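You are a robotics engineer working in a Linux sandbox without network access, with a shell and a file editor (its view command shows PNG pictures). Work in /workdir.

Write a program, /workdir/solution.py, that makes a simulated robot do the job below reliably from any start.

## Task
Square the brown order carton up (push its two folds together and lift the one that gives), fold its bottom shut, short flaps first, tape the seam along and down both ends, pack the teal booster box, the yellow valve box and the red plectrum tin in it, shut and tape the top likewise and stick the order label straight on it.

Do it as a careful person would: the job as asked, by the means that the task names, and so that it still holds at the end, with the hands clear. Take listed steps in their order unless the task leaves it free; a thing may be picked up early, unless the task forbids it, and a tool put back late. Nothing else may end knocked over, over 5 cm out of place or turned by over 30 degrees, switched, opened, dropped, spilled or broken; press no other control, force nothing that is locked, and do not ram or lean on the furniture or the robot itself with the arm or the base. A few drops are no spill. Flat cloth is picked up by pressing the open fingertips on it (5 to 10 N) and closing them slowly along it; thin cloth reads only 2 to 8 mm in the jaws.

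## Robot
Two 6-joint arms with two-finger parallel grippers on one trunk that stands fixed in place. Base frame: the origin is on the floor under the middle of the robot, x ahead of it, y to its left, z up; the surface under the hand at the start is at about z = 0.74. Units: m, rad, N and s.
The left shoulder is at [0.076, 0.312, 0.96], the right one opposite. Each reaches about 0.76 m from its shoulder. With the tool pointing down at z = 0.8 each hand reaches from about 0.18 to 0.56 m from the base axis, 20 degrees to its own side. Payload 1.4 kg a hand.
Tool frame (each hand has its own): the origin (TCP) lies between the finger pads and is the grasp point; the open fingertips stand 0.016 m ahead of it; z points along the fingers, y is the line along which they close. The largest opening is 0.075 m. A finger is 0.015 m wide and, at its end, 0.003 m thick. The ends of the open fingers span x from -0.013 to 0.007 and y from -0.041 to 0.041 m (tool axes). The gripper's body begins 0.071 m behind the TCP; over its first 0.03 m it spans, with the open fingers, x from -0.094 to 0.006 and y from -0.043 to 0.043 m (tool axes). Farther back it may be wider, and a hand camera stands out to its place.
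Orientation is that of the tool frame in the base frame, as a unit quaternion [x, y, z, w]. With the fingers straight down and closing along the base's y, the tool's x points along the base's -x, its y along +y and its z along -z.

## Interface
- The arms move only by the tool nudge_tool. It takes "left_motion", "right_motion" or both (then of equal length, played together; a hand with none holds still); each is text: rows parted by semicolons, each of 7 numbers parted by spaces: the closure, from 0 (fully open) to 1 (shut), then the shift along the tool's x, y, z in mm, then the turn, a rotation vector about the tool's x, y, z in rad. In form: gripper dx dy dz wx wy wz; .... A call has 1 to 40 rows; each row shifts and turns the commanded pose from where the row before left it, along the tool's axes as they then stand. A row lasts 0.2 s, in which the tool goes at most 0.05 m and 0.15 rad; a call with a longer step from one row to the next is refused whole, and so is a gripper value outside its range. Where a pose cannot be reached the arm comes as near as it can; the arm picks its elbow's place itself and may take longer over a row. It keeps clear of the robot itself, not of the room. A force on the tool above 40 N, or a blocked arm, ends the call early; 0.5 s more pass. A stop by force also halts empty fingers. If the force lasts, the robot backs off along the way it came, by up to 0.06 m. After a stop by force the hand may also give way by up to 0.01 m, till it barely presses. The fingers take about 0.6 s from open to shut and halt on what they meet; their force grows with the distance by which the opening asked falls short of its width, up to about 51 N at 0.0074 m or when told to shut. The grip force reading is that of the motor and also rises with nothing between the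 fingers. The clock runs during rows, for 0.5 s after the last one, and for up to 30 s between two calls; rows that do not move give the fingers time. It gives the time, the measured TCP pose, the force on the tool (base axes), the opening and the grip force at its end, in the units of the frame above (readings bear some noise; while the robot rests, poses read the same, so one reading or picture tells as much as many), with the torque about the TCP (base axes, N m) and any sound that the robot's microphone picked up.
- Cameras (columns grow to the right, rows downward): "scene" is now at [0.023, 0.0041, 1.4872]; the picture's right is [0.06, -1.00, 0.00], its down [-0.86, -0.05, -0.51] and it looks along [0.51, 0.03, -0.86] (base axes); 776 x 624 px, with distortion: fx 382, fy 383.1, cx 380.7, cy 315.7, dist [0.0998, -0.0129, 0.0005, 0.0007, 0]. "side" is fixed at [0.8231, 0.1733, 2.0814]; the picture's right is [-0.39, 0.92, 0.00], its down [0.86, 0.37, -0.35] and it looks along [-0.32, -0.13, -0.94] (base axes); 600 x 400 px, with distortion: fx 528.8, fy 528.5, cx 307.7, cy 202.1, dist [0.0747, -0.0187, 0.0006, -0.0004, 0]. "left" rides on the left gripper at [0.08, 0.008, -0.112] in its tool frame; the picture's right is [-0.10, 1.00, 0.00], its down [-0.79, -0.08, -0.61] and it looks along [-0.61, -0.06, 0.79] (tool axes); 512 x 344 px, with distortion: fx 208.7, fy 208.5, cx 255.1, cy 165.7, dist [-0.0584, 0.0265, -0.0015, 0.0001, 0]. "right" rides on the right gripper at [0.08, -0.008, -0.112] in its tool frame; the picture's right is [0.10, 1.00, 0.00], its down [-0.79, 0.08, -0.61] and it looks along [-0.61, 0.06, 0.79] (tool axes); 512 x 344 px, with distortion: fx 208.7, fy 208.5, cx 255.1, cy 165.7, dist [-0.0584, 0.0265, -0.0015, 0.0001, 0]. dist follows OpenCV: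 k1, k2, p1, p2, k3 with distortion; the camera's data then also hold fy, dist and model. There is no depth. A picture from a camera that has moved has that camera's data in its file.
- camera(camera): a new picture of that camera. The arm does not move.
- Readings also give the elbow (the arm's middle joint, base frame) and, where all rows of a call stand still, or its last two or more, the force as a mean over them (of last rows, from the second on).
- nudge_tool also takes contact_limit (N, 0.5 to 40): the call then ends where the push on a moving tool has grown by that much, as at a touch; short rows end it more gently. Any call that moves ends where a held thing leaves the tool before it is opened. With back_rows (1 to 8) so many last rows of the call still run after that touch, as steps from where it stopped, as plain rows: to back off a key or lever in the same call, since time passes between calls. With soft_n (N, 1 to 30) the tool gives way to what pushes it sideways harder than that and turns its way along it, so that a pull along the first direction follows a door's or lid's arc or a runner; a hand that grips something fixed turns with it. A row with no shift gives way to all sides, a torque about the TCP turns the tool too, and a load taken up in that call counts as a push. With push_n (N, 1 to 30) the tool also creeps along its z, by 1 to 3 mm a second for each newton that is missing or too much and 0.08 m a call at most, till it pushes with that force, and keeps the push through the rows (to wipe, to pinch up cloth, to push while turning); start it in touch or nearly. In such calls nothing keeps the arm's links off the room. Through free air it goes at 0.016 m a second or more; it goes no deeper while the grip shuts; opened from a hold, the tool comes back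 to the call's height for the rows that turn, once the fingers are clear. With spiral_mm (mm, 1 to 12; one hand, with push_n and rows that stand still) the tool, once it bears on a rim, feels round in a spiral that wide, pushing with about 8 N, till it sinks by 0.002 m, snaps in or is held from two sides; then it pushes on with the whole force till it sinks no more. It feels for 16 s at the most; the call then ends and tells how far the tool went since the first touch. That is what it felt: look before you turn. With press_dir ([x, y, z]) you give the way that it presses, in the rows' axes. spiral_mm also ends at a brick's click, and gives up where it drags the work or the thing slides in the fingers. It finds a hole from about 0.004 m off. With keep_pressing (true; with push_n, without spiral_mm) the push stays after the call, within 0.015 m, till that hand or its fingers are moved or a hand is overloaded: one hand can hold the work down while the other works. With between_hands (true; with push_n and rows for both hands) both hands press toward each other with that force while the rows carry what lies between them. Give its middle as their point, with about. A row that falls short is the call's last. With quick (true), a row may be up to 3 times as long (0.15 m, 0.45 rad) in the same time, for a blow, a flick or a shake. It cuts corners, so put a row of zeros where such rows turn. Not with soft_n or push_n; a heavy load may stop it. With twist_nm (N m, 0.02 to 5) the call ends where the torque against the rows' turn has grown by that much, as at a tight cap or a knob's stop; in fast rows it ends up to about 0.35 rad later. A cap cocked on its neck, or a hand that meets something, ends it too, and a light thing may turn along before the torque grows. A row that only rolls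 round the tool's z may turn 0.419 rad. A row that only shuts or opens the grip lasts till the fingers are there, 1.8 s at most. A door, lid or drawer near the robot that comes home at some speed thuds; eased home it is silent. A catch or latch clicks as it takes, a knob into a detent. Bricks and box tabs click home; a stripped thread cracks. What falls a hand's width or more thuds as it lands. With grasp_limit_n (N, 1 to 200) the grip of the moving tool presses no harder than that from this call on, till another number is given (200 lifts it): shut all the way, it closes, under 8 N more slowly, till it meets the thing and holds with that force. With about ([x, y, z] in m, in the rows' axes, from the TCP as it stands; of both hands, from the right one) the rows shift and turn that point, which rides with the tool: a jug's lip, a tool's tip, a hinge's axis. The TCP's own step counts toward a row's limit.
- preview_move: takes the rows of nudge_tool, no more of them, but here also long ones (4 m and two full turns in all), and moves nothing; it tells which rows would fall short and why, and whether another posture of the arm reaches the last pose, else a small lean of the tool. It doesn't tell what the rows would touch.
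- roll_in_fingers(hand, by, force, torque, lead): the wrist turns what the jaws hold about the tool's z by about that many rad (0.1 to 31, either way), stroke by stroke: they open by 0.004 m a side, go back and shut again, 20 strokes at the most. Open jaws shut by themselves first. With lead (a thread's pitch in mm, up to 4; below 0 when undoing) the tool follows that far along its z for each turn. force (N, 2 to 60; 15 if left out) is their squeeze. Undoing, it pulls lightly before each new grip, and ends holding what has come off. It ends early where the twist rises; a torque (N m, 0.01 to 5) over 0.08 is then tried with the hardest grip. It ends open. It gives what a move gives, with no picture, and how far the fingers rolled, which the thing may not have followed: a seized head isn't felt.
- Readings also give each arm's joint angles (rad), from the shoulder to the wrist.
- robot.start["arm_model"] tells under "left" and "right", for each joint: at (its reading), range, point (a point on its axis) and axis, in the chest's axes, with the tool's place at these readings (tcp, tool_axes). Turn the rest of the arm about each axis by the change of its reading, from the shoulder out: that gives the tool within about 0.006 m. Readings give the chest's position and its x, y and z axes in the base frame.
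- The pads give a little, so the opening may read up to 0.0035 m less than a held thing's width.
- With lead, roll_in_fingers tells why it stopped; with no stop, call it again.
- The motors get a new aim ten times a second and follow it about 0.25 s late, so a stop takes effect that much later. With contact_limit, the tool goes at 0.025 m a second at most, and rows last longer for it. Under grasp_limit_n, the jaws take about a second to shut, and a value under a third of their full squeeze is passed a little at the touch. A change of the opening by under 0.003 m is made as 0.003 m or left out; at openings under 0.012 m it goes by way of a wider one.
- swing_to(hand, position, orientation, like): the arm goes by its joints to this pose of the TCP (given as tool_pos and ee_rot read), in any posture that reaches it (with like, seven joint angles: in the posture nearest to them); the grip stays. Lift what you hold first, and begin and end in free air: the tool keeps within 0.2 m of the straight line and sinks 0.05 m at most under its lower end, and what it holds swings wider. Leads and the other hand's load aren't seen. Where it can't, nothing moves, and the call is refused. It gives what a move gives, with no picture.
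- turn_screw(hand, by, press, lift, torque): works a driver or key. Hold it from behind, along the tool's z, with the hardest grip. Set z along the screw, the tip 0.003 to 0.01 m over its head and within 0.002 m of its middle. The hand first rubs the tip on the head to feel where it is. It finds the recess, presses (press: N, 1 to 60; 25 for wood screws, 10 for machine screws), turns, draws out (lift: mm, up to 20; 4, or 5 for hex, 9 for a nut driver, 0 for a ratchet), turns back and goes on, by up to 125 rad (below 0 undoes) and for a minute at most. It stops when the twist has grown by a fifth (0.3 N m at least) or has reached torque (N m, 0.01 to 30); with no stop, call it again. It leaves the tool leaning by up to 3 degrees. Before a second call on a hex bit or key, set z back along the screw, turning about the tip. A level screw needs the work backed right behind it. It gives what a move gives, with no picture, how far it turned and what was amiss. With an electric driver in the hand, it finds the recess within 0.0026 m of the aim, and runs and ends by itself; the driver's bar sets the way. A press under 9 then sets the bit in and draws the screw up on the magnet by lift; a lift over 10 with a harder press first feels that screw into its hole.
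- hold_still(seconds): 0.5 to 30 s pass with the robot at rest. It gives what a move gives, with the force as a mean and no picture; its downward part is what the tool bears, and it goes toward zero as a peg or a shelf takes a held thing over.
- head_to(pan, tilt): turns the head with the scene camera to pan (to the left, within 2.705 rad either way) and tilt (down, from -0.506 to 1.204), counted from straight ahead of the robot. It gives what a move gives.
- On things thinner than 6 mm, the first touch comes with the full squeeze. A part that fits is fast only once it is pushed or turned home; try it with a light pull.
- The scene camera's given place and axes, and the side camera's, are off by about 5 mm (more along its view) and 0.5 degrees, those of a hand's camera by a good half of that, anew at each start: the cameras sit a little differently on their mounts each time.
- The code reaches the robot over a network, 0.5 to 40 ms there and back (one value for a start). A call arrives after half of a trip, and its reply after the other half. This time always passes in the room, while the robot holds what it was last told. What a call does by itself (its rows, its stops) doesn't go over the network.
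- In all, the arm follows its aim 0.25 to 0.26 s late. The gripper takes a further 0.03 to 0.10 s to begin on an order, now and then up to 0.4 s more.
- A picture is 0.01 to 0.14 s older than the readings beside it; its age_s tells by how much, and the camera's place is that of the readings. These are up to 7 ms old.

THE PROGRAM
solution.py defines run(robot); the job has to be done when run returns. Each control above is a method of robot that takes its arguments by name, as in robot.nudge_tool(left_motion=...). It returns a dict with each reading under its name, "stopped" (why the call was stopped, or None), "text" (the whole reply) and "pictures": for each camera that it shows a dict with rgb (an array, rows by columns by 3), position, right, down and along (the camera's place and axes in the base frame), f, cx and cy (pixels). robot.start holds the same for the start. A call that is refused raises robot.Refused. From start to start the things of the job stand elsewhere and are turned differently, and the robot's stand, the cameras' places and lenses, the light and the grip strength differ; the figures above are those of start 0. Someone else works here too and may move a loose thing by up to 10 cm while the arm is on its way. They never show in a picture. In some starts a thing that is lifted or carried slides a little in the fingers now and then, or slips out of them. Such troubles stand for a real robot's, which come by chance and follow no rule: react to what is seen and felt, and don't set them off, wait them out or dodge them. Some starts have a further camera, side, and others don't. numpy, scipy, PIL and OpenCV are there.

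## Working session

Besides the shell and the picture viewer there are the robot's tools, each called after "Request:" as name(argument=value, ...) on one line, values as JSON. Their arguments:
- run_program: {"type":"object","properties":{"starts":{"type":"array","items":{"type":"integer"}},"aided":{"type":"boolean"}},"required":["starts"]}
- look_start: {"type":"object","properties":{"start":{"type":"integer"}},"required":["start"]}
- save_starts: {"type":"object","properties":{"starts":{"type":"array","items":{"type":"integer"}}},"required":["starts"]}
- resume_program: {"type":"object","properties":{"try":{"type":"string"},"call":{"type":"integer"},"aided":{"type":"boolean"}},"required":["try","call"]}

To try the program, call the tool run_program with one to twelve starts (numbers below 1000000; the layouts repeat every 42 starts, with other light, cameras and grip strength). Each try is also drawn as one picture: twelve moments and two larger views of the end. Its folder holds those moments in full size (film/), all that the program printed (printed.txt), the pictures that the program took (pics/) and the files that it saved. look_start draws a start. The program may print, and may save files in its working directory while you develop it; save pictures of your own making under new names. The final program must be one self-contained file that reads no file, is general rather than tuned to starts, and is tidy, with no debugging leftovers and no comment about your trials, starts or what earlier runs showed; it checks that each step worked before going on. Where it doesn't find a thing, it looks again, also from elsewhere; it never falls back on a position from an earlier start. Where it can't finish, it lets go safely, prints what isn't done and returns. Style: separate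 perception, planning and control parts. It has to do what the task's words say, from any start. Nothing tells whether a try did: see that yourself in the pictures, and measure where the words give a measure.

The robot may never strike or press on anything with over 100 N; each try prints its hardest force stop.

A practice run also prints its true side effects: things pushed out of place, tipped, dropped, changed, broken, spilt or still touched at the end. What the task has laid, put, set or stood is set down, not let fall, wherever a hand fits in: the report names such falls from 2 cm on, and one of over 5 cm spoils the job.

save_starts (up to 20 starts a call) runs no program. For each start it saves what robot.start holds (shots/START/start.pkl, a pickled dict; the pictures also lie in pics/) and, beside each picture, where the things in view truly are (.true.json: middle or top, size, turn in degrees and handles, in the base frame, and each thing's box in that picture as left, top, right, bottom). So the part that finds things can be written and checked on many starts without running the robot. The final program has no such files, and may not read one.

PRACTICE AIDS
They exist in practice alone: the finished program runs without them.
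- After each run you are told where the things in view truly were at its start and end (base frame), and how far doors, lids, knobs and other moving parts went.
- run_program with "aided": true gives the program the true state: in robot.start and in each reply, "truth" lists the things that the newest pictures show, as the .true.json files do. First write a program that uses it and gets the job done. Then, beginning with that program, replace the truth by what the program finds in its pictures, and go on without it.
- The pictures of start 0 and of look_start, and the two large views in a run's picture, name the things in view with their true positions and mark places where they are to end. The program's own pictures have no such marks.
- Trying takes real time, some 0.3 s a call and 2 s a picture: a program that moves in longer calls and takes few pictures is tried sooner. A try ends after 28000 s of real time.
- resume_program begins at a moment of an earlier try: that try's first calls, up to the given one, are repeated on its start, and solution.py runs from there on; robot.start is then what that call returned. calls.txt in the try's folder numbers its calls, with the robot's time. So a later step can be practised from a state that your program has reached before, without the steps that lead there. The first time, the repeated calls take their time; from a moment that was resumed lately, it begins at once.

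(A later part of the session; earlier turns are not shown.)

```bash
cd /workdir; ls dev tmp | head -120; wc -l dev/*.py; cat dev/core.py
```

```text
dev:
aid.py
core.py
core_v1.py
dry.py
e1.py
e10.py
e11.py
e12.py
e13.py
e14.py
e15.py
e16.py
e17.py
e18.py
e19.py
e2.py
e20.py
e21.py
e22.py
e23.py
e24.py
e25.py
e26.py
e27.py
e28.py
e29.py
e3.py
e30.py
e31.py
e32.py
e33.py
e34.py
e35.py
e36.py
e37.py
e38.py
e39.py
e4.py
e5.py
e6.py
e7.py
e8.py
e9.py
ed.py
eyes.py
eyes_true.py
fric.py
hooks.py
kin.py
lg.py
lg2.py
lg3.py
lib0.py
lib1.py
mk.py
mk2.py
mk3.py
mont.py
moves.py
plan.py
s1.py
s2.py
s3.py
s4.py
steps.py
stiff.py
stiff2.py
things.py
vision.py
vt.py
x1.py
x2.py
x3.py
x4.py
x5.py

tmp:
a.png
b.png
body.py
cal.pkl
cal1.py
cal1.txt
cal10.py
cal2.py
cal3.py
cal4.py
cal5.py
cal6.py
cal7.py
cal8.py
cal9.py
calb.pkl
des.pkl
e.py
ed1.py
f1.py
g1.py
g2.py
g3.py
g4.py
g5.py
g6.py
g7.py
g8.py
gun.png
ims.pkl
label.png
map1.py
map2.py
map3.py
o1.txt
o2.txt
ortho.py
p1.py
p2.py
p3.py
p4.py
p5.py
    52 dev/aid.py
   448 dev/core.py
   291 dev/core_v1.py
    88 dev/dry.py
    32 dev/e1.py
    21 dev/e10.py
    14 dev/e11.py
    30 dev/e12.py
    42 dev/e13.py
    18 dev/e14.py
    29 dev/e15.py
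    21 dev/e16.py
    34 dev/e17.py
    17 dev/e18.py
    22 dev/e19.py
    36 dev/e2.py
    30 dev/e20.py
    29 dev/e21.py
    19 dev/e22.py
    23 dev/e23.py
    16 dev/e24.py
    21 dev/e25.py
    10 dev/e26.py
    52 dev/e27.py
    25 dev/e28.py
    25 dev/e29.py
    14 dev/e3.py
    32 dev/e30.py
    29 dev/e31.py
    26 dev/e32.py
    17 dev/e33.py
    18 dev/e34.py
    30 dev/e35.py
    42 dev/e36.py
    10 dev/e37.py
    15 dev/e38.py
    22 dev/e39.py
    14 dev/e4.py
    11 dev/e5.py
    22 dev/e6.py
     3 dev/e7.py
    14 dev/e8.py
    18 dev/e9.py
     5 dev/ed.py
   153 dev/eyes.py
    84 dev/eyes_true.py
    16 dev/fric.py
   142 dev/hooks.py
    27 dev/kin.py
    10 dev/lg.py
    10 dev/lg2.py
    14 dev/lg3.py
    89 dev/lib0.py
   173 dev/lib1.py
    22 dev/mk.py
    21 dev/mk2.py
    17 dev/mk3.py
    17 dev/mont.py
   367 dev/moves.py
   105 dev/plan.py
    46 dev/s1.py
    18 dev/s2.py
    15 dev/s3.py
    10 dev/s4.py
   524 dev/steps.py
    12 dev/stiff.py
    12 dev/stiff2.py
    26 dev/things.py
   449 dev/vision.py
    35 dev/vt.py
    24 dev/x1.py
    28 dev/x2.py
    29 dev/x3.py
    15 dev/x4.py
    24 dev/x5.py
  4321 total
import collections
import contextlib
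import functools
import itertools
import re

import cv2
import numpy as np
from scipy.spatial.distance import cdist
from scipy.spatial.transform import Rotation


class Failed(Exception):
    """A step did not work."""


def check(condition, trouble):
    if not condition:
        raise Failed(trouble)


# ======================================================================================
# Geometry
# ======================================================================================
X, Y, Z = np.eye(3)
ZERO = np.zeros(3)
HANDS = ('left', 'right')
TABLE = 0.74


def sin(deg):
    return np.sin(np.radians(deg))


def cos(deg):
    return np.cos(np.radians(deg))


def unit(v):
    return np.asarray(v, float) / np.linalg.norm(v)


def heading(deg):
    return np.array([cos(deg), sin(deg), 0.0])


def bearing(v):
    return float(np.degrees(np.arctan2(v[1], v[0])))


def wrap(deg, period=360):
    return (deg + period / 2) % period - period / 2


def turn(axis, deg):
    return Rotation.from_rotvec(unit(axis) * np.radians(deg)).as_matrix()


def rotvec(R):
    return Rotation.from_matrix(R).as_rotvec()


def axes(z, x=None, y=None):
    """The rotation with this z axis whose x (or y) axis lies nearest to the given one."""
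    z = unit(z)
    x = np.cross(y, z) if x is None else np.asarray(x, float)
    x = unit(x - z * (x @ z))
    return np.column_stack([x, np.cross(z, x), z])


def pose(p, R=np.eye(3)):
    T = np.eye(4)
    T[:3, :3], T[:3, 3] = R, p
    return T


def flat_pose(x, y, deg, z=TABLE):
    return pose([x, y, z], turn(Z, deg))


def yaw_of(T):
    return bearing(T[:3, 0])


def inv(T):
    return pose(-T[:3, :3].T @ T[:3, 3], T[:3, :3].T)


def at(T, p):
    return np.asarray(p, float) @ T[:3, :3].T + T[:3, 3]


def shifted(T, d):
    return pose(T[:3, 3] + d, T[:3, :3])


def blend(A, B, f):
    spin = Rotation.from_rotvec(f * rotvec(A[:3, :3].T @ B[:3, :3])).as_matrix()
    return pose(A[:3, 3] + f * (B[:3, 3] - A[:3, 3]), A[:3, :3] @ spin)


def apart(A, B):
    """Distance and angle (degrees) between two poses."""
    return np.linalg.norm(A[:3, 3] - B[:3, 3]), np.degrees(np.linalg.norm(rotvec(A[:3, :3].T @ B[:3, :3])))


def near(A, B, distance, angle):
    return bool(np.all(np.array(apart(A, B)) < (distance, angle)))


def corners(low, high):
    return np.array([[x, y, z] for x in (low[0], high[0]) for y in (low[1], high[1]) for z in (low[2], high[2])])


def steps_between(A, B, step, spin):
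    distance, angle = apart(A, B)
    return max(1, int(np.ceil(max(distance / step, np.radians(angle) / spin))))


# ======================================================================================
# The robot's arms
# ======================================================================================
LOW = np.array([-2.583, -1.536, 0.40, -1.536, 0.035, -2.059])
HIGH = np.array([3.019, 2.059, 3.054, 1.536, 3.107, 2.059])
UPPER_ARM, FOREARM, ELBOW_CRANK = 0.264, 0.25224, 0.24018
STIFFNESS = np.array([80.0, 80.0, 80.0, 10.0, 10.0, 10.0])         # N m / rad
JOINT_LAG = np.array([0.0055, 0.015, 0.0145, 0.015, 0.0145, 0.012])  # rad lost to friction
JOINT_SAG = np.array([0.0, 0.002, 0.003, 0.0, 0.0, 0.0])
JOINT_DOUBT = np.array([0.6, 1.2, 1.2, 0.15, 0.15, 0.12])           # N m of friction
JAWS = 0.075
PINCHED = 0.001                                                    # the jaws read more than this on card
NO_LOAD = (0.0, ZERO)
NAIL = np.array([-0.003, 0.0, 0.016])                              # middle of the fingertips, tool frame


def side(hand):
    return 1 if hand == 'right' else -1


def other_hand(hand):
    return HANDS[hand == 'left']


def shoulder(hand):
    return np.array([0.06, -0.3 * side(hand), 0.9601])


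def solve(hand, T):
    """Joint angles for a tool pose, and by how much they stay within the limits."""
    s, x, z = side(hand), T[:3, 0], T[:3, 2]
    rel = T[:3, 3] - 0.1663 * z - 0.044 * x - shoulder(hand)
    azimuth = np.arctan2(rel[1], rel[0])
    out, across = heading(np.degrees(azimuth)), heading(np.degrees(azimuth) + 90)
    yaw, pitch = np.arcsin(np.clip(z @ across, -1, 1)), np.arctan2(-z[2], z @ out)
    x0 = np.cross(across, out * np.cos(pitch) - Z * np.sin(pitch))
    roll = np.arctan2(x @ np.cross(z, x0), x @ x0)
    r, up = np.hypot(rel[0], rel[1]) - 0.02 - 0.074 * np.cos(pitch), rel[2] + 0.074 * np.sin(pitch)
    a, b, span = UPPER_ARM, FOREARM, np.hypot(r, up)
    d = np.clip(span, 0.02, a + b - 1e-6)
    q2 = np.arctan2(r, up) - np.arccos(np.clip((a * a + d * d - b * b) / (2 * a * d), -1, 1))
    q3 = np.pi - np.arccos(np.clip((a * a + b * b - d * d) / (2 * a * b), -1, 1)) + ELBOW_CRANK
    q = np.array([s * azimuth, q2, q3, pitch - q2 - q3 + np.pi / 2, np.pi / 2 - s * yaw, s * roll])
    return q, min((q - LOW).min(), (HIGH - q).min(), (a + b - span - 0.005) * 8)


def chain(hand, q):
    """The tool pose, a point on each joint's axis, and those axes."""
    s = side(hand)
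    out, across = heading(np.degrees(s * q[0])), heading(np.degrees(s * q[0]) + 90)

    def pitched(angle):
        return out * np.cos(angle) - Z * np.sin(angle)

    base = shoulder(hand)
    second = base + 0.02 * out
    elbow = second + UPPER_ARM * pitched(q[1] - np.pi / 2)
    fourth = elbow + FOREARM * pitched(q[1] + q[2] - np.pi / 2 - ELBOW_CRANK)
    d = pitched(q[1] + q[2] + q[3] - np.pi / 2)
    wrist, yaw = fourth + 0.074 * d, -s * (q[4] - np.pi / 2)
    z, x0 = d * np.cos(yaw) + across * np.sin(yaw), np.cross(across, d)
    x = x0 * np.cos(s * q[5]) + np.cross(z, x0) * np.sin(s * q[5])
    tool = pose(wrist + 0.1663 * z + 0.044 * x, np.column_stack([x, np.cross(z, x), z]))
    return tool, np.array([base, second, elbow, fourth, wrist, wrist]), np.array([s * Z, across, across, across, s * x0, s * z])


def forward(hand, q):
    return chain(hand, q)[0]


def jacobian(hand, q, point=ZERO):
    """Of a point given in the tool frame."""
    tool, points, joint_axes = chain(hand, q)
    return np.vstack([np.cross(joint_axes, at(tool, point) - points).T, joint_axes.T])


def nearest_posture(hand, T):
    """The joint angles for a pose. Beyond their limits the tool tilts, so that the fingertips still get to their place."""
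    q, margin = solve(hand, T)
    low, high = LOW + 0.04, HIGH - 0.04
    for _ in range(3 * (margin < 0.04)):
        q = np.clip(q, low, high)
        J = jacobian(hand, q, NAIL)[:3] * ((q > low) & (q < high))
        q = q + J.T @ np.linalg.solve(J @ J.T + 1e-4 * np.eye(3), at(T, NAIL) - at(forward(hand, q), NAIL))
    return np.clip(q, low, high)


def pointing(towards, pitch):
    """The tool pointing this way over the table and so many degrees downward, with its camera underneath."""
    return axes(cos(pitch) * towards - sin(pitch) * Z, x=-sin(pitch) * towards - cos(pitch) * Z)


def reach(hand, places, R, point=NAIL):
    """The least margin to the joint limits with a point of the tool at these places."""
    return min(solve(hand, pose(p - R @ point, R))[1] for p in np.atleast_2d(places))


def eased(hand, places, R, point=NAIL, margin=0.08, axis=None):
    """The orientation, turned as little as the arm needs to reach all these places: forward or back, or about an axis."""
    if axis is None:
        axis = np.cross(np.mean(np.atleast_2d(places), axis=0) - shoulder(hand), Z)
    options = [turn(axis, deg) @ R for deg in sorted(range(-46, 47, 2), key=abs)]
    for option in options:
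        if reach(hand, places, option, point) >= margin:
            return option
    return max(options, key=lambda option: reach(hand, places, option, point))


class Misreading:
    """How an arm's readings are off: by an angle in each joint, and by a shift. In the arm's usual posture the two
    nearly cancel at the TCP. The numbers are the six angles in degrees, and what is left there."""
    USUAL = np.array([0.0, 0.45, 1.8, 0.9, 1.57, 0.0])
    DOUBT = (0.7, 0.5, 0.7, 2.5, 1.8, 2.5, 0.005, 0.004, 0.004)

    def __init__(self, hand, numbers=np.zeros(9)):
        self.hand, self.angles = hand, np.radians(numbers[:6])
        self.shift = numbers[6:9] - jacobian(hand, self.USUAL)[:3] @ self.angles

    def _bent(self, T, angles):
        q = solve(self.hand, T)[0]
        return forward(self.hand, q + angles) @ inv(forward(self.hand, q)) @ T

    def true(self, reading):
        return shifted(self._bent(reading, self.angles), self.shift)

    def reading(self, T):
        return self._bent(shifted(T, -self.shift), -self.angles)


class Goal:
    """A tool pose, with the force that the tool is to put on its work at a point of the tool."""

    def __init__(self, T, force=ZERO, point=NAIL, torque=ZERO):
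        self.T = T
        self.wrench = np.concatenate([force, np.cross(T[:3, :3] @ point, force) + torque])

    @classmethod
    def of(cls, goal):
        return goal if isinstance(goal, cls) else cls(goal)

    def towards(self, other, f):
        wrench = self.wrench + f * (other.wrench - self.wrench)
        return Goal(blend(self.T, other.T, f), wrench[:3], ZERO, wrench[3:])

    def shifted(self, d):
        return Goal(shifted(self.T, d), self.wrench[:3], ZERO, self.wrench[3:])


def touch(place, R, force=ZERO, point=NAIL):
    """The goal that brings a point of the tool to a place."""
    return Goal(pose(place - R @ point, R), force, point)


class Arms:
    """Drives both arms. The joints are springs with friction, so the command leads each goal by the deflection that its
    force, the load in the hand and the friction will cause. Goals are true poses; aims are as the robot reads them."""

    def __init__(self, robot):
        self.robot, self.state = robot, robot.start
        self.misreading = {h: Misreading(h) for h in HANDS}
        self.aim, self.goal, self.slack, self.trim = {}, {}, {}, {}
        self.opening = {h: JAWS for h in HANDS}
        self.load = dict.fromkeys(HANDS, NO_LOAD)
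        self.sounds = []
        for hand in HANDS:
            self._take_over(hand)

    def _take_over(self, hand):
        self.aim[hand], self.goal[hand] = self.reading(hand), Goal(self.pose(hand))
        self.slack[hand], self.trim[hand] = np.zeros(6), np.zeros(6)

    def reading(self, hand):
        return pose(self.state[hand + '_tool_pos'], Rotation.from_quat(self.state[hand + '_ee_rot']).as_matrix())

    def joints(self, hand):
        return solve(hand, self.reading(hand))[0]

    def pose(self, hand):
        return self.misreading[hand].true(self.reading(hand))

    def _posture(self, hand, goal):
        return nearest_posture(hand, self.misreading[hand].reading(goal.T))

    def tip(self, hand, point=NAIL):
        return at(self.pose(hand), point)

    def width(self, hand):
        return self.state[hand + '_width']

    def _lead(self, hand, q, wrench):
        """The command that holds the joints at these angles."""
        weight, centre = self.load[hand]
        torque = jacobian(hand, q).T @ wrench + jacobian(hand, q, centre)[2] * weight
        q = q + torque / STIFFNESS + JOINT_LAG * self.slack[hand] - JOINT_SAG + self.trim[hand]
        return forward(hand, np.clip(q, LOW + 0.02, HIGH - 0.02))

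    def _command(self, hand, goal):
        q, before = self._posture(hand, goal), self._posture(hand, self.goal[hand])
        self.goal[hand] = goal
        self.slack[hand] = np.clip(self.slack[hand] + (q - before) / 0.004, -1, 1)
        return self._lead(hand, q, goal.wrench)

    def _rows(self, ways):
        def row(hand, D):
            return ' '.join('%.5f' % v for v in (1 - self.opening[hand] / JAWS, *D[:3, 3] * 1000, *rotvec(D[:3, :3])))

        return {h + '_motion': ';'.join(row(h, inv(A) @ B) for A, B in zip(way, way[1:41])) for h, way in ways.items()}

    def _halt_where_short(self, ways):
        """The robot would silently change a command that it cannot follow, so a hand stops just before such a row."""
        halted = set()
        for _ in ways:
            found = re.findall(r'(left|right) hand would fall short: row (\d+)', self.robot.preview_move(**self._rows(ways))['text'])
            short = [(int(row), hand) for hand, row in found if hand in ways and hand not in halted]
            if not short:
                break
            row, hand = min(short)
            ways[hand][row:] = [ways[hand][row - 1]] * len(ways[hand][row:])
            halted.add(hand)
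        return bool(halted)

    def _play(self, paths, **options):
        """Sends goals, one a row. False if some were out of reach."""
        ways, halted = {h: [self.aim[h]] for h in paths}, False
        for goals in zip(*paths.values()):
            aims = {h: self._command(h, g) for h, g in zip(paths, goals)}
            n = max(steps_between(way[-1], aims[h], 0.048, 0.145) for h, way in ways.items())
            for h, way in ways.items():
                way += [blend(way[-1], aims[h], (i + 1) / n) for i in range(n)]
        while any(len(way) > 1 for way in ways.values()):
            halted |= self._halt_where_short(ways)
            self.state = self.robot.nudge_tool(**self._rows(ways), **options)
            self.sounds += re.findall(r'rip|snap|thud', ''.join(re.findall(r'heard:.*', self.state['text'])))
            if self.state['stopped']:
                for h in HANDS:
                    self._take_over(h)
                raise Failed(self.state['stopped'])
            ways = {h: way[min(40, len(way) - 1):] for h, way in ways.items()}
            self.aim.update({h: way[0] for h, way in ways.items()})
        return not halted

    def move(self, step=0.03, spin=0.12, rest=0, **ways):
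        """Straight lines through each hand's goals; both hands reach their n-th goal together."""
        given = {h: ways.pop(h) for h in HANDS if h in ways}
        given = {h: [Goal.of(g) for g in (w if isinstance(w, list) else [w])] for h, w in given.items()}
        paths = {h: [self.goal[h]] for h in given}
        for k in range(max(map(len, given.values()))):
            legs = {h: (paths[h][-1], w[min(k, len(w) - 1)]) for h, w in given.items()}
            n = max(max(steps_between(a.T, b.T, step, spin), int(np.ceil(np.linalg.norm((a.wrench - b.wrench)[:3]) / 3)))
                    for a, b in legs.values())
            for h, (a, b) in legs.items():
                paths[h] += [a.towards(b, (i + 1) / n) for i in range(n)]
        return self._play({h: p[1:] + p[-1:] * rest for h, p in paths.items()}, **ways)

    def both(self, stages, **options):
        return self.move(**{h: [stage[h] for stage in stages] for h in HANDS}, **options)

    def swing(self, step=0.045, **goals):
        """Through free air, joint by joint."""
        ends = {h: (nearest_posture(h, self.goal[h].T), nearest_posture(h, Goal.of(g).T)) for h, g in goals.items()}
        n = 1 + int(max(np.abs(b - a).max() for a, b in ends.values()) / 0.09)
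        ways = {h: [forward(h, a + (b - a) * i / n) for i in range(1, n)] + [goals[h]] for h, (a, b) in ends.items()}
        if self.move(step=step, spin=0.14, rest=1, **ways):
            return True
        for hand, goal in goals.items():
            if not near(self.pose(hand), Goal.of(goal).T, 0.025, 10):
                self._swing_by_robot(hand, Goal.of(goal).T)
        return all(near(self.pose(h), Goal.of(g).T, 0.025, 10) for h, g in goals.items())

    def _swing_by_robot(self, hand, T):
        """Lets the robot find the way where it would not follow the rows."""
        end = self.misreading[hand].reading(T)
        try:
            self.state = self.robot.swing_to(hand=hand, position=list(end[:3, 3]),
                                             orientation=list(Rotation.from_matrix(end[:3, :3]).as_quat()))
        except self.robot.Refused:
            return
        self._take_over(hand)
        if not self.state['stopped']:
            self.find_aim(hand)
            self.move(rest=1, **{hand: T})

    def find_aim(self, hand):
        """In free air the command can be told from where the joints stand."""
        self.aim[hand] = self._lead(hand, self.joints(hand), np.zeros(6))

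    def shift(self, step=0.03, **offsets):
        """Moves on from the last goals, without their forces."""
        return self.move(step=step, **{h: shifted(self.goal[h].T, d) for h, d in offsets.items()})

    def jaws(self, rest=1, grasp_limit_n=None, **openings):
        self.opening.update(openings)
        options = {'grasp_limit_n': grasp_limit_n} if grasp_limit_n else {}
        return self._play({h: [self.goal[h]] * rest for h in openings}, **options)

    def wait(self, seconds):
        self.state = self.robot.hold_still(seconds=seconds)

    def insist(self, hand, gain=0.8, most=(0.06, 0.06, 0.06, 0.2, 0.2, 0.1)):
        """Adds what the joints still lack to the commands that follow."""
        lack = self._posture(hand, self.goal[hand]) - self.joints(hand)
        self.trim[hand] = np.clip(self.trim[hand] + gain * lack, -np.array(most), most)

    def strive(self, within=0.004, rounds=3, step=0.012, **goals):
        """Goes to the goals against something that yields, pushing harder for as long as a tip falls short."""
        self.move(step=step, rest=1, **goals)
        for _ in range(rounds):
            short = max(np.linalg.norm(self.miss(h)) for h in goals)
            for hand in goals:
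                self.insist(hand)
            if short < within:
                return True
            self.move(rest=1, **goals)
        return False

    def relax(self):
        self.trim = {h: np.zeros(6) for h in HANDS}

    def miss(self, hand, point=NAIL):
        """Where the point is, from where it should be."""
        return self.tip(hand, point) - at(self.goal[hand].T, point)

    def force(self, hand, point=NAIL):
        """What the hand puts on its work at that point, judged by how far the joints lag."""
        q = self.joints(hand)
        weight, centre = self.load[hand]
        lag = solve(hand, self.aim[hand])[0] - q - 0.7 * JOINT_LAG * self.slack[hand] + JOINT_SAG
        torque = STIFFNESS * lag - jacobian(hand, q, centre)[2] * weight
        return np.linalg.lstsq(jacobian(hand, q, point)[:3].T / JOINT_DOUBT[:, None], torque / JOINT_DOUBT, rcond=None)[0]
```

```bash
cd /workdir; cat dev/things.py dev/eyes.py dev/plan.py dev/hooks.py
```

```text
# ======================================================================================
# The things of the job
# ======================================================================================
# The carton's frame lies on the table, x along the long walls. Its origin is under the middle of the
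# carton, or of the lower long wall while the carton is still flat or lies as a tube.
LENGTH, WIDTH, HEIGHT, FLAP, BOARD = 0.22, 0.15, 0.10, 0.075, 0.0035
END, FLANK = LENGTH / 2 + BOARD, WIDTH / 2 + BOARD         # from the middle to the outer faces
BOTTOM_UP, UPRIGHT = 0.1775, 0.105                         # height of the upper long flaps' hinges
FLOOR = 0.008                                              # height of the upright carton's floor

# The gun's frame is in the middle of its handle, x towards its head, z up while it lies on the table.
GUN_LEVEL, GUN_WEIGHT = TABLE + 0.029, 4.0
GUN_BALANCE = np.array([0.11, 0.01, 0.0])
ROLL, ROLL_RADIUS = np.array([0.1295, 0.026, 0.0]), 0.0535
ROLLER, ROLLER_RADIUS = np.array([0.2355, -0.0335, 0.0]), 0.012
TAILS = {BOTTOM_UP: 0.055, UPRIGHT: 0.04}                  # of tape down each end wall: the two tapes must not meet

# Items and label have their frames in their middles, x along their length (away from the robot, for the label).
ITEMS = {'red plectrum tin': np.array([0.085, 0.052, 0.022]),
         'teal booster box': np.array([0.105, 0.055, 0.042]),
         'yellow valve box': np.array([0.100, 0.040, 0.040])}
TRAY_LEVEL = TABLE + 0.004
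LABEL, LABEL_LEVEL = np.array([0.114, 0.076, 0.0]), TABLE + 0.075
CLEAR = TABLE + BOTTOM_UP + FLAP + 0.02                    # nothing of the job stands this high


class Eyes:
    """Takes pictures and finds the things in them."""
    TILT = 1.13

    def __init__(self, robot, arms):
        self.robot, self.arms = robot, arms
        self.mount, self.last = np.eye(4), None

    def _shot(self, camera):
        return self.robot.camera(camera=camera)['pictures'][camera]

    def _head(self, pan=0.0, tilt=TILT):
        self.robot.head_to(pan=pan, tilt=tilt)

    def look(self, camera='scene', cover=()):
        if camera in HANDS:
            return Picture(self._shot(camera), cover=hand_cover(self.arms.pose(camera), self.arms.width(camera)))
        arms = [part for hand in HANDS for part in arm_cover(hand, self.arms.pose(hand), self.arms.width(hand))]
        return Picture(self._shot(camera), self.mount if camera == 'scene' else np.eye(4), [*arms, *cover])

    def _views(self, cover):
        yield self.look(cover=cover)
        for pan in (0.35, -0.35):
            self._head(pan, 0.95)
            picture = self.look(cover=cover)
            self._head()
            yield picture
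        with contextlib.suppress(self.robot.Refused, KeyError):
            yield self.look('side', cover)

    def _find(self, what, finder, cover=()):
        """Looks again, and from elsewhere, for as long as the finder fails."""
        for picture in self._views(cover):
            with contextlib.suppress(Failed):
                return finder(picture)
        raise Failed('the %s is not to be seen' % what)

    def calibrate(self):
        self._head()
        self.mount = find_mount(Picture(self._shot('scene')))

    def room(self):
        picture = self.look()
        edge = find_table_edge(picture)
        return Room(edge, find_clutter(picture, edge))

    # ---------------------------------------------------------------- the carton
    def _carton(self, finder, yaw):
        def sure(picture):
            for spread in (32, 88):
                found = finder(picture, (yaw - spread, yaw + spread + 1, 8))
                if found.support > 0.58:
                    return found
            raise Failed('no carton fits')

        self.last = self._find('carton', sure)
        return self.last

    def tube(self):
        """The lying carton's pose, and the angle that it is opened to."""
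        found = self._carton(find_tube, -90)
        return found.pose, found.angles

    def carton(self, level, yaw):
        """The standing carton's pose, and the angles of its upper flaps."""
        found = self._carton(lambda picture, yaws: find_carton(picture, level, yaws), yaw)
        return found.pose, {'ends': dict(zip(HANDS, found.angles[:2])), 'flanks': dict(zip(HANDS, found.angles[2:]))}

    def carton_stands(self):
        picture, yaws = self.look(), (-138, -41, 8)
        return find_carton(picture, BOTTOM_UP, yaws, [OPEN]).evidence > find_tube(picture, yaws).evidence

    def carton_is_upright(self, yaw):
        """Open at the top it has the same outline as bottom up, but shows no tape."""
        picture = self.look()
        found = find_carton(picture, UPRIGHT, (yaw - 48, yaw + 49, 8), [OPEN])
        note(found.support)
        return found.support > 0.6 and taped_part(picture, found.pose, along_the_seam(BOTTOM_UP), 0.3) < 0.5

    def carton_has_moved(self):
        """Since it was last found, as far as the arms let it be seen."""
        picture, (T, shape, *_) = self.look(), self.last
        found = picture.search([(card_likeness(picture), shape.surface(0.035))], TABLE, *around(T, 0.11, 30))
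        with contextlib.suppress(Failed):
            found = picture.adjust(shape, found, (0.01, 0.01, 0.0005, 0.1, 0.1, 4))
        note(*apart(found, T), *picture.judge(shape.placed(found)), *picture.judge(shape.placed(T)))
        return not near(found, T, 0.012, 5) and picture.judge(shape.placed(found))[0] > picture.judge(shape.placed(T))[0] + 10

    def seam_is_taped(self, C, level):
        """The head sees the top and the near end."""
        picture = self.look()
        down_the_end = [(-END, level - down) for down in (0.012, 0.02, 0.028)]
        return taped_part(picture, C, along_the_seam(level), 0.2) > 0.9 and taped_part(picture, C, down_the_end, 0.09) > 0.5

    # ---------------------------------------------------------------- the tape gun
    def gun(self):
        return self._find('tape gun', lambda picture: find_gun(picture, (*ANYWHERE, (-180, 180, 10)), FROM_THE_HEAD))

    def gun_at_hand(self, expected):
        return find_gun(self.look('right'), around(expected), FROM_THE_HAND)

    def _gun_in_hand(self, shape, T, spread):
        picture = Picture(self._shot('scene'), self.mount)
        found = picture.adjust(shape, T, spread, picture.colour('red', 'orange'), (6, 4, 2.5, 1.5, 1, 0.7))
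        note(picture.judge(shape.placed(found))[1])
        check(picture.judge(shape.placed(found))[1] > 0.45, 'the tape gun is not held as it should be')
        return found

    def held_gun(self, expected):
        return self._gun_in_hand(GUN, expected, (0.008, 0.008, 0.008, 3, 3, 3))

    def rolling_gun(self, expected, level):
        """With its roller at this height. The hand hides most of the handle, so it is found by its roll."""
        roller = pose(at(expected, ROLLER))
        about_roller = inv(roller) @ expected
        roller[2, 3] = level
        return self._gun_in_hand(TAPE_ROLL.placed(about_roller), roller, (0.006, 0.006, 0.0003, 1, 1, 1)) @ about_roller

    # ---------------------------------------------------------------- the items
    def item(self, name, gun):
        """The gun is left out, for its red."""
        cover = [at(gun, corners((-0.07, -0.03, -0.03), (0.19, 0.09, 0.03)))]
        return self._find(name, lambda picture: find_item(picture, name, (*ANYWHERE, (-90, 90, 15)), FROM_THE_HEAD), cover)

    def item_at_hand(self, name, expected):
        return find_item(self.look('left'), name, around(expected), FROM_THE_HAND)

    def item_is_inside(self, name, C):
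        picture, cell = self.look('left'), 0.005
        floor = at(C, level_grid(np.arange(-0.1, 0.1, cell), np.arange(-0.065, 0.066, cell), 0.035))
        area = (picture.sample(picture.colour(name.split()[0]) * picture.free, floor) > 0).sum() * cell ** 2
        note(area / ITEMS[name][:2].prod())
        return area > 0.15 * ITEMS[name][:2].prod()

    # ---------------------------------------------------------------- the label
    def label(self):
        return self._find('order label', lambda picture: find_label(picture, (*ANYWHERE, (-70, 71, 10)), FROM_THE_HEAD))

    def label_at_hand(self, expected):
        return find_label(self.look('right'), around(expected, 0.024, 12), FROM_THE_HAND)

    def label_is_gone(self, label):
        picture = self.look('right')
        note(picture.share(picture.colour('white'), at(label, LABEL_SHAPE.surface(0.01))))
        return picture.share(picture.colour('white'), at(label, LABEL_SHAPE.surface(0.01))) < 0

    def label_on(self, C):
        """Its pose in the carton's frame."""
        level = TABLE + UPRIGHT + BOARD / 2
        return inv(C) @ self._find('label on the carton', lambda picture: find_coloured(
            picture, LABEL_SHAPE, LABEL_TOPS[:1], ('white',), level, around(C, 0.07, 45), FROM_THE_HEAD))


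# ======================================================================================
# Planning: where the work is done
# ======================================================================================
GUN_OUTLINE = np.array([[x, y, 0] for x in np.arange(-0.06, 0.09, 0.02) for y in (-0.012, 0.012)]
                       + [ROLL + ROLL_RADIUS * heading(deg) for deg in range(0, 360, 20)]
                       + [[x, -0.046, 0] for x in np.arange(0.12, 0.25, 0.02)] + [[0.23, 0.0, 0], [0.2, 0.01, 0]])
FEEDER_OUTLINE = np.array([[x, y, 0] for x in np.linspace(-0.057, 0.085, 8) for y in np.linspace(-0.06, 0.06, 7)])
SWEEP = np.hypot(END, FLANK)


class Room:
    """The free part of the table: how far ahead it begins, and points round what stands on it."""

    def __init__(self, edge, clutter):
        self.edge, self.clutter = edge, clutter

    def plus(self, points):
        return Room(self.edge, np.vstack([self.clutter, points[:, :2]]))

    def gap(self, frame, low=(0, 0), high=(0, 0)):
        """From a rectangle in this frame to the nearest thing; below zero where they overlap."""
        local = (self.clutter - frame[:2, 3]) @ frame[:2, :2]
        beyond = np.maximum(np.subtract(low, local), local - high)
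        return (np.linalg.norm(np.maximum(beyond, 0), axis=1) + np.minimum(beyond.max(axis=1), 0)).min()

    def gap_to(self, points):
        return np.linalg.norm(self.clutter[:, None] - points[:, :2], axis=2).min()


def lack(*margins, wanted=0.025):
    """The cost of margins that are smaller than wanted."""
    return sum(max(0.0, 1 - margin / wanted) ** 2 for margin in margins)


def plan_work_spot(room):
    """Where the standing carton can be turned round, and taped by the right hand from its far end to its near one.
    The seam points between the head's post and the left arm, where that hand has room at the end of its way."""
    def cost(C):
        x, y = C[:2, 3]
        margin = solve('right', Lane(C, BOTTOM_UP).gun(-0.15, 0.04, 3).T)[1]
        return (lack(room.gap(C) - SWEEP, room.gap(C, (END, -0.03), (END + 0.06, 0.03)), x - END - room.edge)
                + lack(margin, wanted=0.2) + ((x - 0.43) / 0.06) ** 2 + ((y + 0.02) / 0.15) ** 2)

    return min((flat_pose(x, y, max(-36, -32 + 125 * y))
                for x in np.arange(0.405, 0.486, 0.005) for y in np.arange(-0.12, 0.071, 0.005)), key=cost)


def plan_blank_spot(room, blank):
    """Where the flat carton has room for a hand at either fold, and both are within easy reach."""
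    def cost(C):
        x, y = C[:2, 3]
        on_the_way = room.gap(blend(blank, C, 0.5), (-LENGTH / 2, -0.125), (LENGTH / 2 + WIDTH, 0.125))
        return (lack(room.gap(C, (-0.125, -0.125), (0.27, 0.125)), room.gap(C, (0.26, -0.05), (0.31, 0.05)),
                     x - 0.07 - room.edge, wanted=0.02) + lack(on_the_way, wanted=0.01)
                + ((x - 0.43) / 0.06) ** 2 + ((y - 0.06) / 0.2) ** 2 + ((yaw_of(C) + 90) / 15) ** 2)

    options = [flat_pose(x, y, deg) for x in np.arange(0.37, 0.491, 0.01) for y in np.arange(-0.12, 0.141, 0.01)
               for deg in range(-110, -69, 5)]
    best = min(options, key=cost)
    return blank if cost(blank) < cost(best) + 0.5 else best


def plan_parking(room, home, spot):
    """Where the gun lies crosswise, so that the right hand can take it either way round, clear of the carton."""
    def cost(G):
        outline = at(G, GUN_OUTLINE)
        margin = min(solve('right', shifted(G @ grip, up * Z))[1] for grip in (CARRY, TAPING) for up in (0, 0.08))
        from_carton = np.linalg.norm(outline[:, :2] - spot[:2, 3], axis=1).min() - SWEEP - 0.03
        return (lack(room.gap_to(outline), from_carton, at(G, ROLL)[0] - ROLL_RADIUS - room.edge) + 2 * lack(margin, wanted=0.2)
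                + (np.linalg.norm(at(G, ROLL) - at(home, ROLL)) / 0.1) ** 2)

    return min((pose(at(home, ROLL) + (dx, dy, 0) - turn(Z, deg) @ ROLL, turn(Z, deg)) for deg in range(40, 91, 5)
                for dx in np.arange(-0.12, 0.061, 0.02) for dy in np.arange(-0.06, 0.061, 0.02)), key=cost)


def gun_grip(along, tilt, way):
    """The tool's pose in the gun's frame, holding its handle."""
    return pose([along, 0, 0], axes([sin(tilt), 0, -cos(tilt)], y=way * Y))


CARRY, TAPING = gun_grip(0.03, 10, 1), gun_grip(0.035, 15, -1)


def plan_shift(room, C, spot):
    """How far the tube is to be slid to the right, so that it can lean over to the left and is then near the work spot."""
    for shift in np.arange(0, 0.1, 0.01):
        moved = C @ pose(shift * X)
        if room.gap(moved, (-0.165, -0.125), (-0.11, 0.125)) > 0 and moved[1, 3] < spot[1, 3] + 0.09:
            break
    return shift


def plan_crosswise(room, spot):
    """Where the right hand can stand the carton up, with a short flap towards either hand."""
    def cost(C):
        tool = standing_up(C, shifted(C, 0.01 * X), 1, 0)
        margin = min(solve('right', shifted(tool, up * Z))[1] for up in (0, 0.055))
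        front = at(C, corners((-END, -FLANK, 0), (END, FLANK, 0)))[:, 0].min()
        return (lack(room.gap(C, (-END, -FLANK), (END, FLANK)), front + 0.015 - room.edge, wanted=0.03) + 2 * lack(margin, wanted=0.2)
                + (np.linalg.norm(C[:2, 3] - spot[:2, 3] + (0.02, 0)) / 0.08) ** 2 + ((yaw_of(C) + 90) / 25) ** 2)

    return min((flat_pose(x, y, deg) for x in np.arange(0.37, 0.471, 0.01) for y in np.arange(-0.1, 0.081, 0.01)
                for deg in (-105, -100, -95, -90)), key=cost)

import pickle, time, traceback
np.set_printoptions(precision=3, suppress=True, linewidth=200)
import builtins
_F=open('detail.txt','w')
def print(*a):
    builtins.print(*a,file=_F,flush=True)
    if any(k in ' '.join(map(str,a[:3])) for k in('RETRY','FAILED','END','Traceback')): builtins.print(TAG[0][:2],*a)
LOG=[]; TAG=['']; JOB=[None]
def _logged(f):
    def g(s,*a,**k):
        if f.__name__=='_play':
            for h,p in a[0].items():
                m=min(p,key=lambda g:solve(h,g.T)[1]); q,v=solve(h,m.T)
                if v<0: print('  ! reach',h,round(v,3),q,'t',s.state['t'])
        try: return f(s,*a,**k)
        finally:
            extra=s.state['stopped'] or s.state['text'].split('t: ')[0]
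            if extra: print('  !',s.state['t'],extra[:200])
            LOG.append(dict(t=s.state['t'],step=TAG[0],goal={h:(g.T,g.wrench) for h,g in s.goal.items()},aim=dict(s.aim),state={k:v for k,v in s.state.items() if k not in('pictures','truth')}))
    return g
Arms._play=_logged(Arms._play); Arms.wait=_logged(Arms.wait)
_sw=Arms._swing_by_robot
def _sw2(s,h,T): print('  ! swing_to',h,s.state['t'],apart(s.pose(h),T)); _sw(s,h,T)
Arms._swing_by_robot=_sw2
def truth(rep):
    T={t['name'].replace('brown order carton','C'):t for t in rep.get('truth',[])}
    KNOWN.update({k:v['now'] for k,v in T.items() if 'now' in v})
    return T
KNOWN={}; NOTES=[]; SEEN=[{}]; WHAT=['']
def note(*a): NOTES.extend(round(float(v),3) if np.ndim(v)==0 else v for v in a)
def _shot(s,cam):
    r=s.robot.camera(camera=cam); SEEN[0]=truth(r)
    LOG.append(dict(t=s.arms.state['t'],tag=TAG[0],what=WHAT[0][0],args=WHAT[0][1],cam=cam,mount=s.mount,truth=SEEN[0],known=dict(KNOWN),shot=dict(r['pictures'][cam],rgb=cv2.imencode('.png',np.asarray(r['pictures'][cam]['rgb'],np.uint8))[1]),state={k:v for k,v in s.arms.state.items() if k not in('pictures','text','truth')}))
    return r['pictures'][cam]
Eyes._shot=_shot
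def mm(v): return (np.array(v)*1000).round().astype(int)
def _report(name,a,r):
    T=SEEN[0]; c=T.get('C'); g=T.get('red tape gun'); out=[]
    if name=='tube':
        out=[mm(r[0][:2,3]),round(yaw_of(r[0])),'a',round(r[1])]
        if c: out+=['err',mm(r[0][:2,3]-c['centre'][:2]),round(yaw_of(r[0])-c['yaw'],1),KNOWN.get('C left wall')]
    elif name=='carton':
        out=[mm(r[0][:2,3]),round(yaw_of(r[0])),*[int(v) for d in r[1].values() for v in d.values()]]
        if c: p=at(inv(r[0]),c['centre']); out+=['err',mm([p[0],abs(p[1])-.0768]),round(wrap(yaw_of(r[0])-c['yaw'],180),1),c['tilt'],flapstr(T)]
    elif name in('gun','gun_at_hand'):
        out=[mm(r[:3,3]),round(yaw_of(r))]
        if g: out+=['err',mm(r[:3,3]-g['handles'][0][:3]),round(wrap(yaw_of(r)-g['yaw']))]
    elif name in('held_gun','rolling_gun'):
        out=[mm(at(r,ROLLER)-at(a[0],ROLLER))]
        if g: out+=['err',mm(at(r,ROLLER)-at(true_gun(g,r),ROLLER))]
    elif name in('item','item_at_hand','label','label_at_hand'):
        t=T.get(a[0] if name[0]=='i' else 'order label'); out=[mm(r[:3,3]),round(yaw_of(r))]
        if t: out+=['err',mm(r[:3,3]-t['centre']),round(wrap(yaw_of(r)-t['yaw']-90*(name[0]=='l'),180))]
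    elif name=='label_on': out=[mm(r[:2,3]),round(yaw_of(r),1)]
    elif name=='room': out=[r.edge]
    elif name=='carton_has_moved' and not r and not(NOTES[0]>.012): return
    else: out=[r]
    if name in('tube','carton'): out+=['sup',round(JOB[0].eyes.last.support,2)]
    line=' '.join(map(str,out+NOTES))
    if line[:14]!=SEEN[-1].get(name): print('   >',name,JOB[0].arms.state['t'],line)
    SEEN[-1][name]=line[:14]
SEEN.append({})
def _watched(name):
    f=getattr(Eyes,name)
    def g(s,*a):
        WHAT[0]=(name,a); NOTES.clear()
        try: r=f(s,*a)
        except Failed as e: print('   >',name,'FAILED',e,NOTES); raise
        try: _report(name,a,r)
        except Exception as e: print('   report error',name,repr(e))
        return r
    setattr(Eyes,name,g)
for _n in [n for n in vars(Eyes) if n[0]!='_' and n not in('look','TILT')]: _watched(_n)
def say(*a): print('  ',*[round(float(v),4) if isinstance(v,float) else v for v in a])
def flapstr(T): return ' '.join('%s%s=%.0f'%(k.split()[1][0],k.split()[2][0],v['now']) for k,v in sorted(T.items()) if k.startswith('C ') and 'now' in v and abs(v['now'])>2.5 and k not in('C back wall','C right wall'))
def peek(tag,cam='scene'):
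    A=JOB[0].arms; T={}
    if any(p in TAG[0] for p in PEEK): T=truth(A.robot.camera(camera=cam))
    c=T.get('C',{})
    print('  ',tag,A.state['t'],*([c.get('centre'),c.get('yaw'),c.get('tilt'),flapstr(T)] if T else []),'miss',*[(A.miss(h)*1000).round().astype(int) for h in HANDS],'F',*[A.force(h).round().astype(int) for h in HANDS]); return T
def true_gun(g,G):
    h=np.array(g['handles'][0][:3]); d=np.array(g['centre'])-h
    z=G[:3,2]-unit(d)*(G[:3,2]@unit(d)); R=axes(z,x=d)@turn(Z,-np.degrees(np.arctan2(.017,.094)))
    return pose(h,R)
class Previewing:
    def __init__(s,r): s.r=r
    def __getattr__(s,k): return getattr(s.r,k)
    def preview_move(s,**k):
        r=s.r.preview_move(**k); t=r['text']
        if 'short' in t: print('  PV',JOB[0].arms.state['t'],re.sub(r'row (\d+)(, \d+)*',r'row \1',t)[:130].replace('\n',' | '))
        return r
def gpeek(tag,lane):
    A=JOB[0].arms; F=np.array([lane.travel,lane.across,Z]); G=A.pose('right')@inv(lane.grip); T={}
    if any(p in TAG[0] for p in PEEK): T=truth(A.robot.camera(camera='scene'))
    g=T.get('red tape gun'); c=T.get('C',{}); lam=lambda G:round(np.degrees(np.arctan2(-G[:3,0]@lane.travel,-G[2,0]))); more=[]
    if g:
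        Gt=true_gun(g,G); more=['true',(F@(at(Gt,ROLLER)-lane.top)*1000).round().astype(int),lam(Gt)]
    if c: more+=[(F@(np.array(c['centre'])-lane.top)*1000).round().astype(int)[:2],c['yaw']]
    print('  ',tag,A.state['t'],(F@(at(G,ROLLER)-lane.top-lane.ahead*lane.travel-lane.higher*Z)*1000).round().astype(int),lam(G),'F',(F@A.force('right',at(inv(lane.grip),ROLLER))).round(1),'L',(F@A.force('left')).round().astype(int),*more,*re.findall('heard: (.*)',A.state['text']))
def fpeek(tag,plan):
    A=JOB[0].arms; T={}; I=inv(shifted(plan.C,plan.level*Z))
    if any(p in TAG[0] for p in PEEK):
        T=truth(A.robot.camera(camera='scene'))
    c=T.get('C',{})
    print('  ',tag,A.state['t'],*([(at(I,c['centre'])*1000).round(),c.get('yaw'),c.get('tilt'),flapstr(T)] if T else []),*[x for h in HANDS for x in (h[0].upper(),(at(I,A.tip(h))*1000).round().astype(int),(I[:3,:3]@A.miss(h)*1000).round().astype(int),(I[:3,:3]@A.force(h)).round().astype(int))])
def ipeek(cam='left'):
    J=JOB[0]; T=truth(J.arms.robot.camera(camera=cam))
    for k,t in T.items():
        if k.endswith(('box','tin','order label')):
            p=at(inv(J.carton),t['centre'])
            if abs(p[1])<.12: print('     ',k,(p*1000).round(),round(wrap(t['yaw']-yaw_of(J.carton),180)),t['tilt'],t['foot_top_z'])
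def freeze(o):
    if isinstance(o,Goal): return ('#Goal',o.T,o.wrench)
    if isinstance(o,dict): return {k:freeze(v) for k,v in o.items()}
    if isinstance(o,Room): return ('#Room',o.edge,o.clutter.astype(np.float16))
    return o
def thaw(o):
    if isinstance(o,dict): return {k:thaw(v) for k,v in o.items()}
    if isinstance(o,tuple) and len(o) and isinstance(o[0],str) and o[0]=='#Goal': return Goal(o[1],o[2][:3],ZERO,o[2][3:])
    if isinstance(o,tuple) and len(o) and isinstance(o[0],str) and o[0]=='#Room': return Room(o[1],o[2].astype(float))
    return o
SKIP=('robot','state','arms','eyes','last')
def snapshot(job): return pickle.dumps([freeze({k:v for k,v in o.__dict__.items() if k not in SKIP}) for o in (job,job.arms,job.eyes)])
def run(robot):
    job=Job(Previewing(robot)); JOB[0]=job; first=0
    if RESUME:
        _,first,snap=min(RESUME,key=lambda r:abs(r[0]-robot.start['t']))
        for o,d in zip((job,job.arms,job.eyes),pickle.loads(snap)): o.__dict__.update(thaw(d))
    if REPLAN: job.spot=plan_work_spot(job.crowded_room()); print('spot',job.spot[:2,3],yaw_of(job.spot))
    t0=time.time()
    try:
        for i,(name,step) in list(enumerate(job.steps()))[first:LAST+1]:
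            if 'experiment' in globals() and i==LAST: TAG[0]='exp'; experiment(job); return
            TAG[0]='%d:%s'%(i,name); print(TAG[0],job.arms.state['t'],'real %.0f'%(time.time()-t0))
            LOG.append(dict(t=job.arms.state['t'],index=i,snap=snapshot(job)))
            job.attempt(step)
        LOG.append(dict(t=job.arms.state['t'],index=i+1,snap=snapshot(job)))
        print('END',job.arms.state['t'],'real %.0f'%(time.time()-t0))
    except Failed as e: print('FAILED',TAG[0],e)
    except Exception: print(traceback.format_exc()[-900:])
    finally: pickle.dump(LOG,open('log.pkl','wb'))
```

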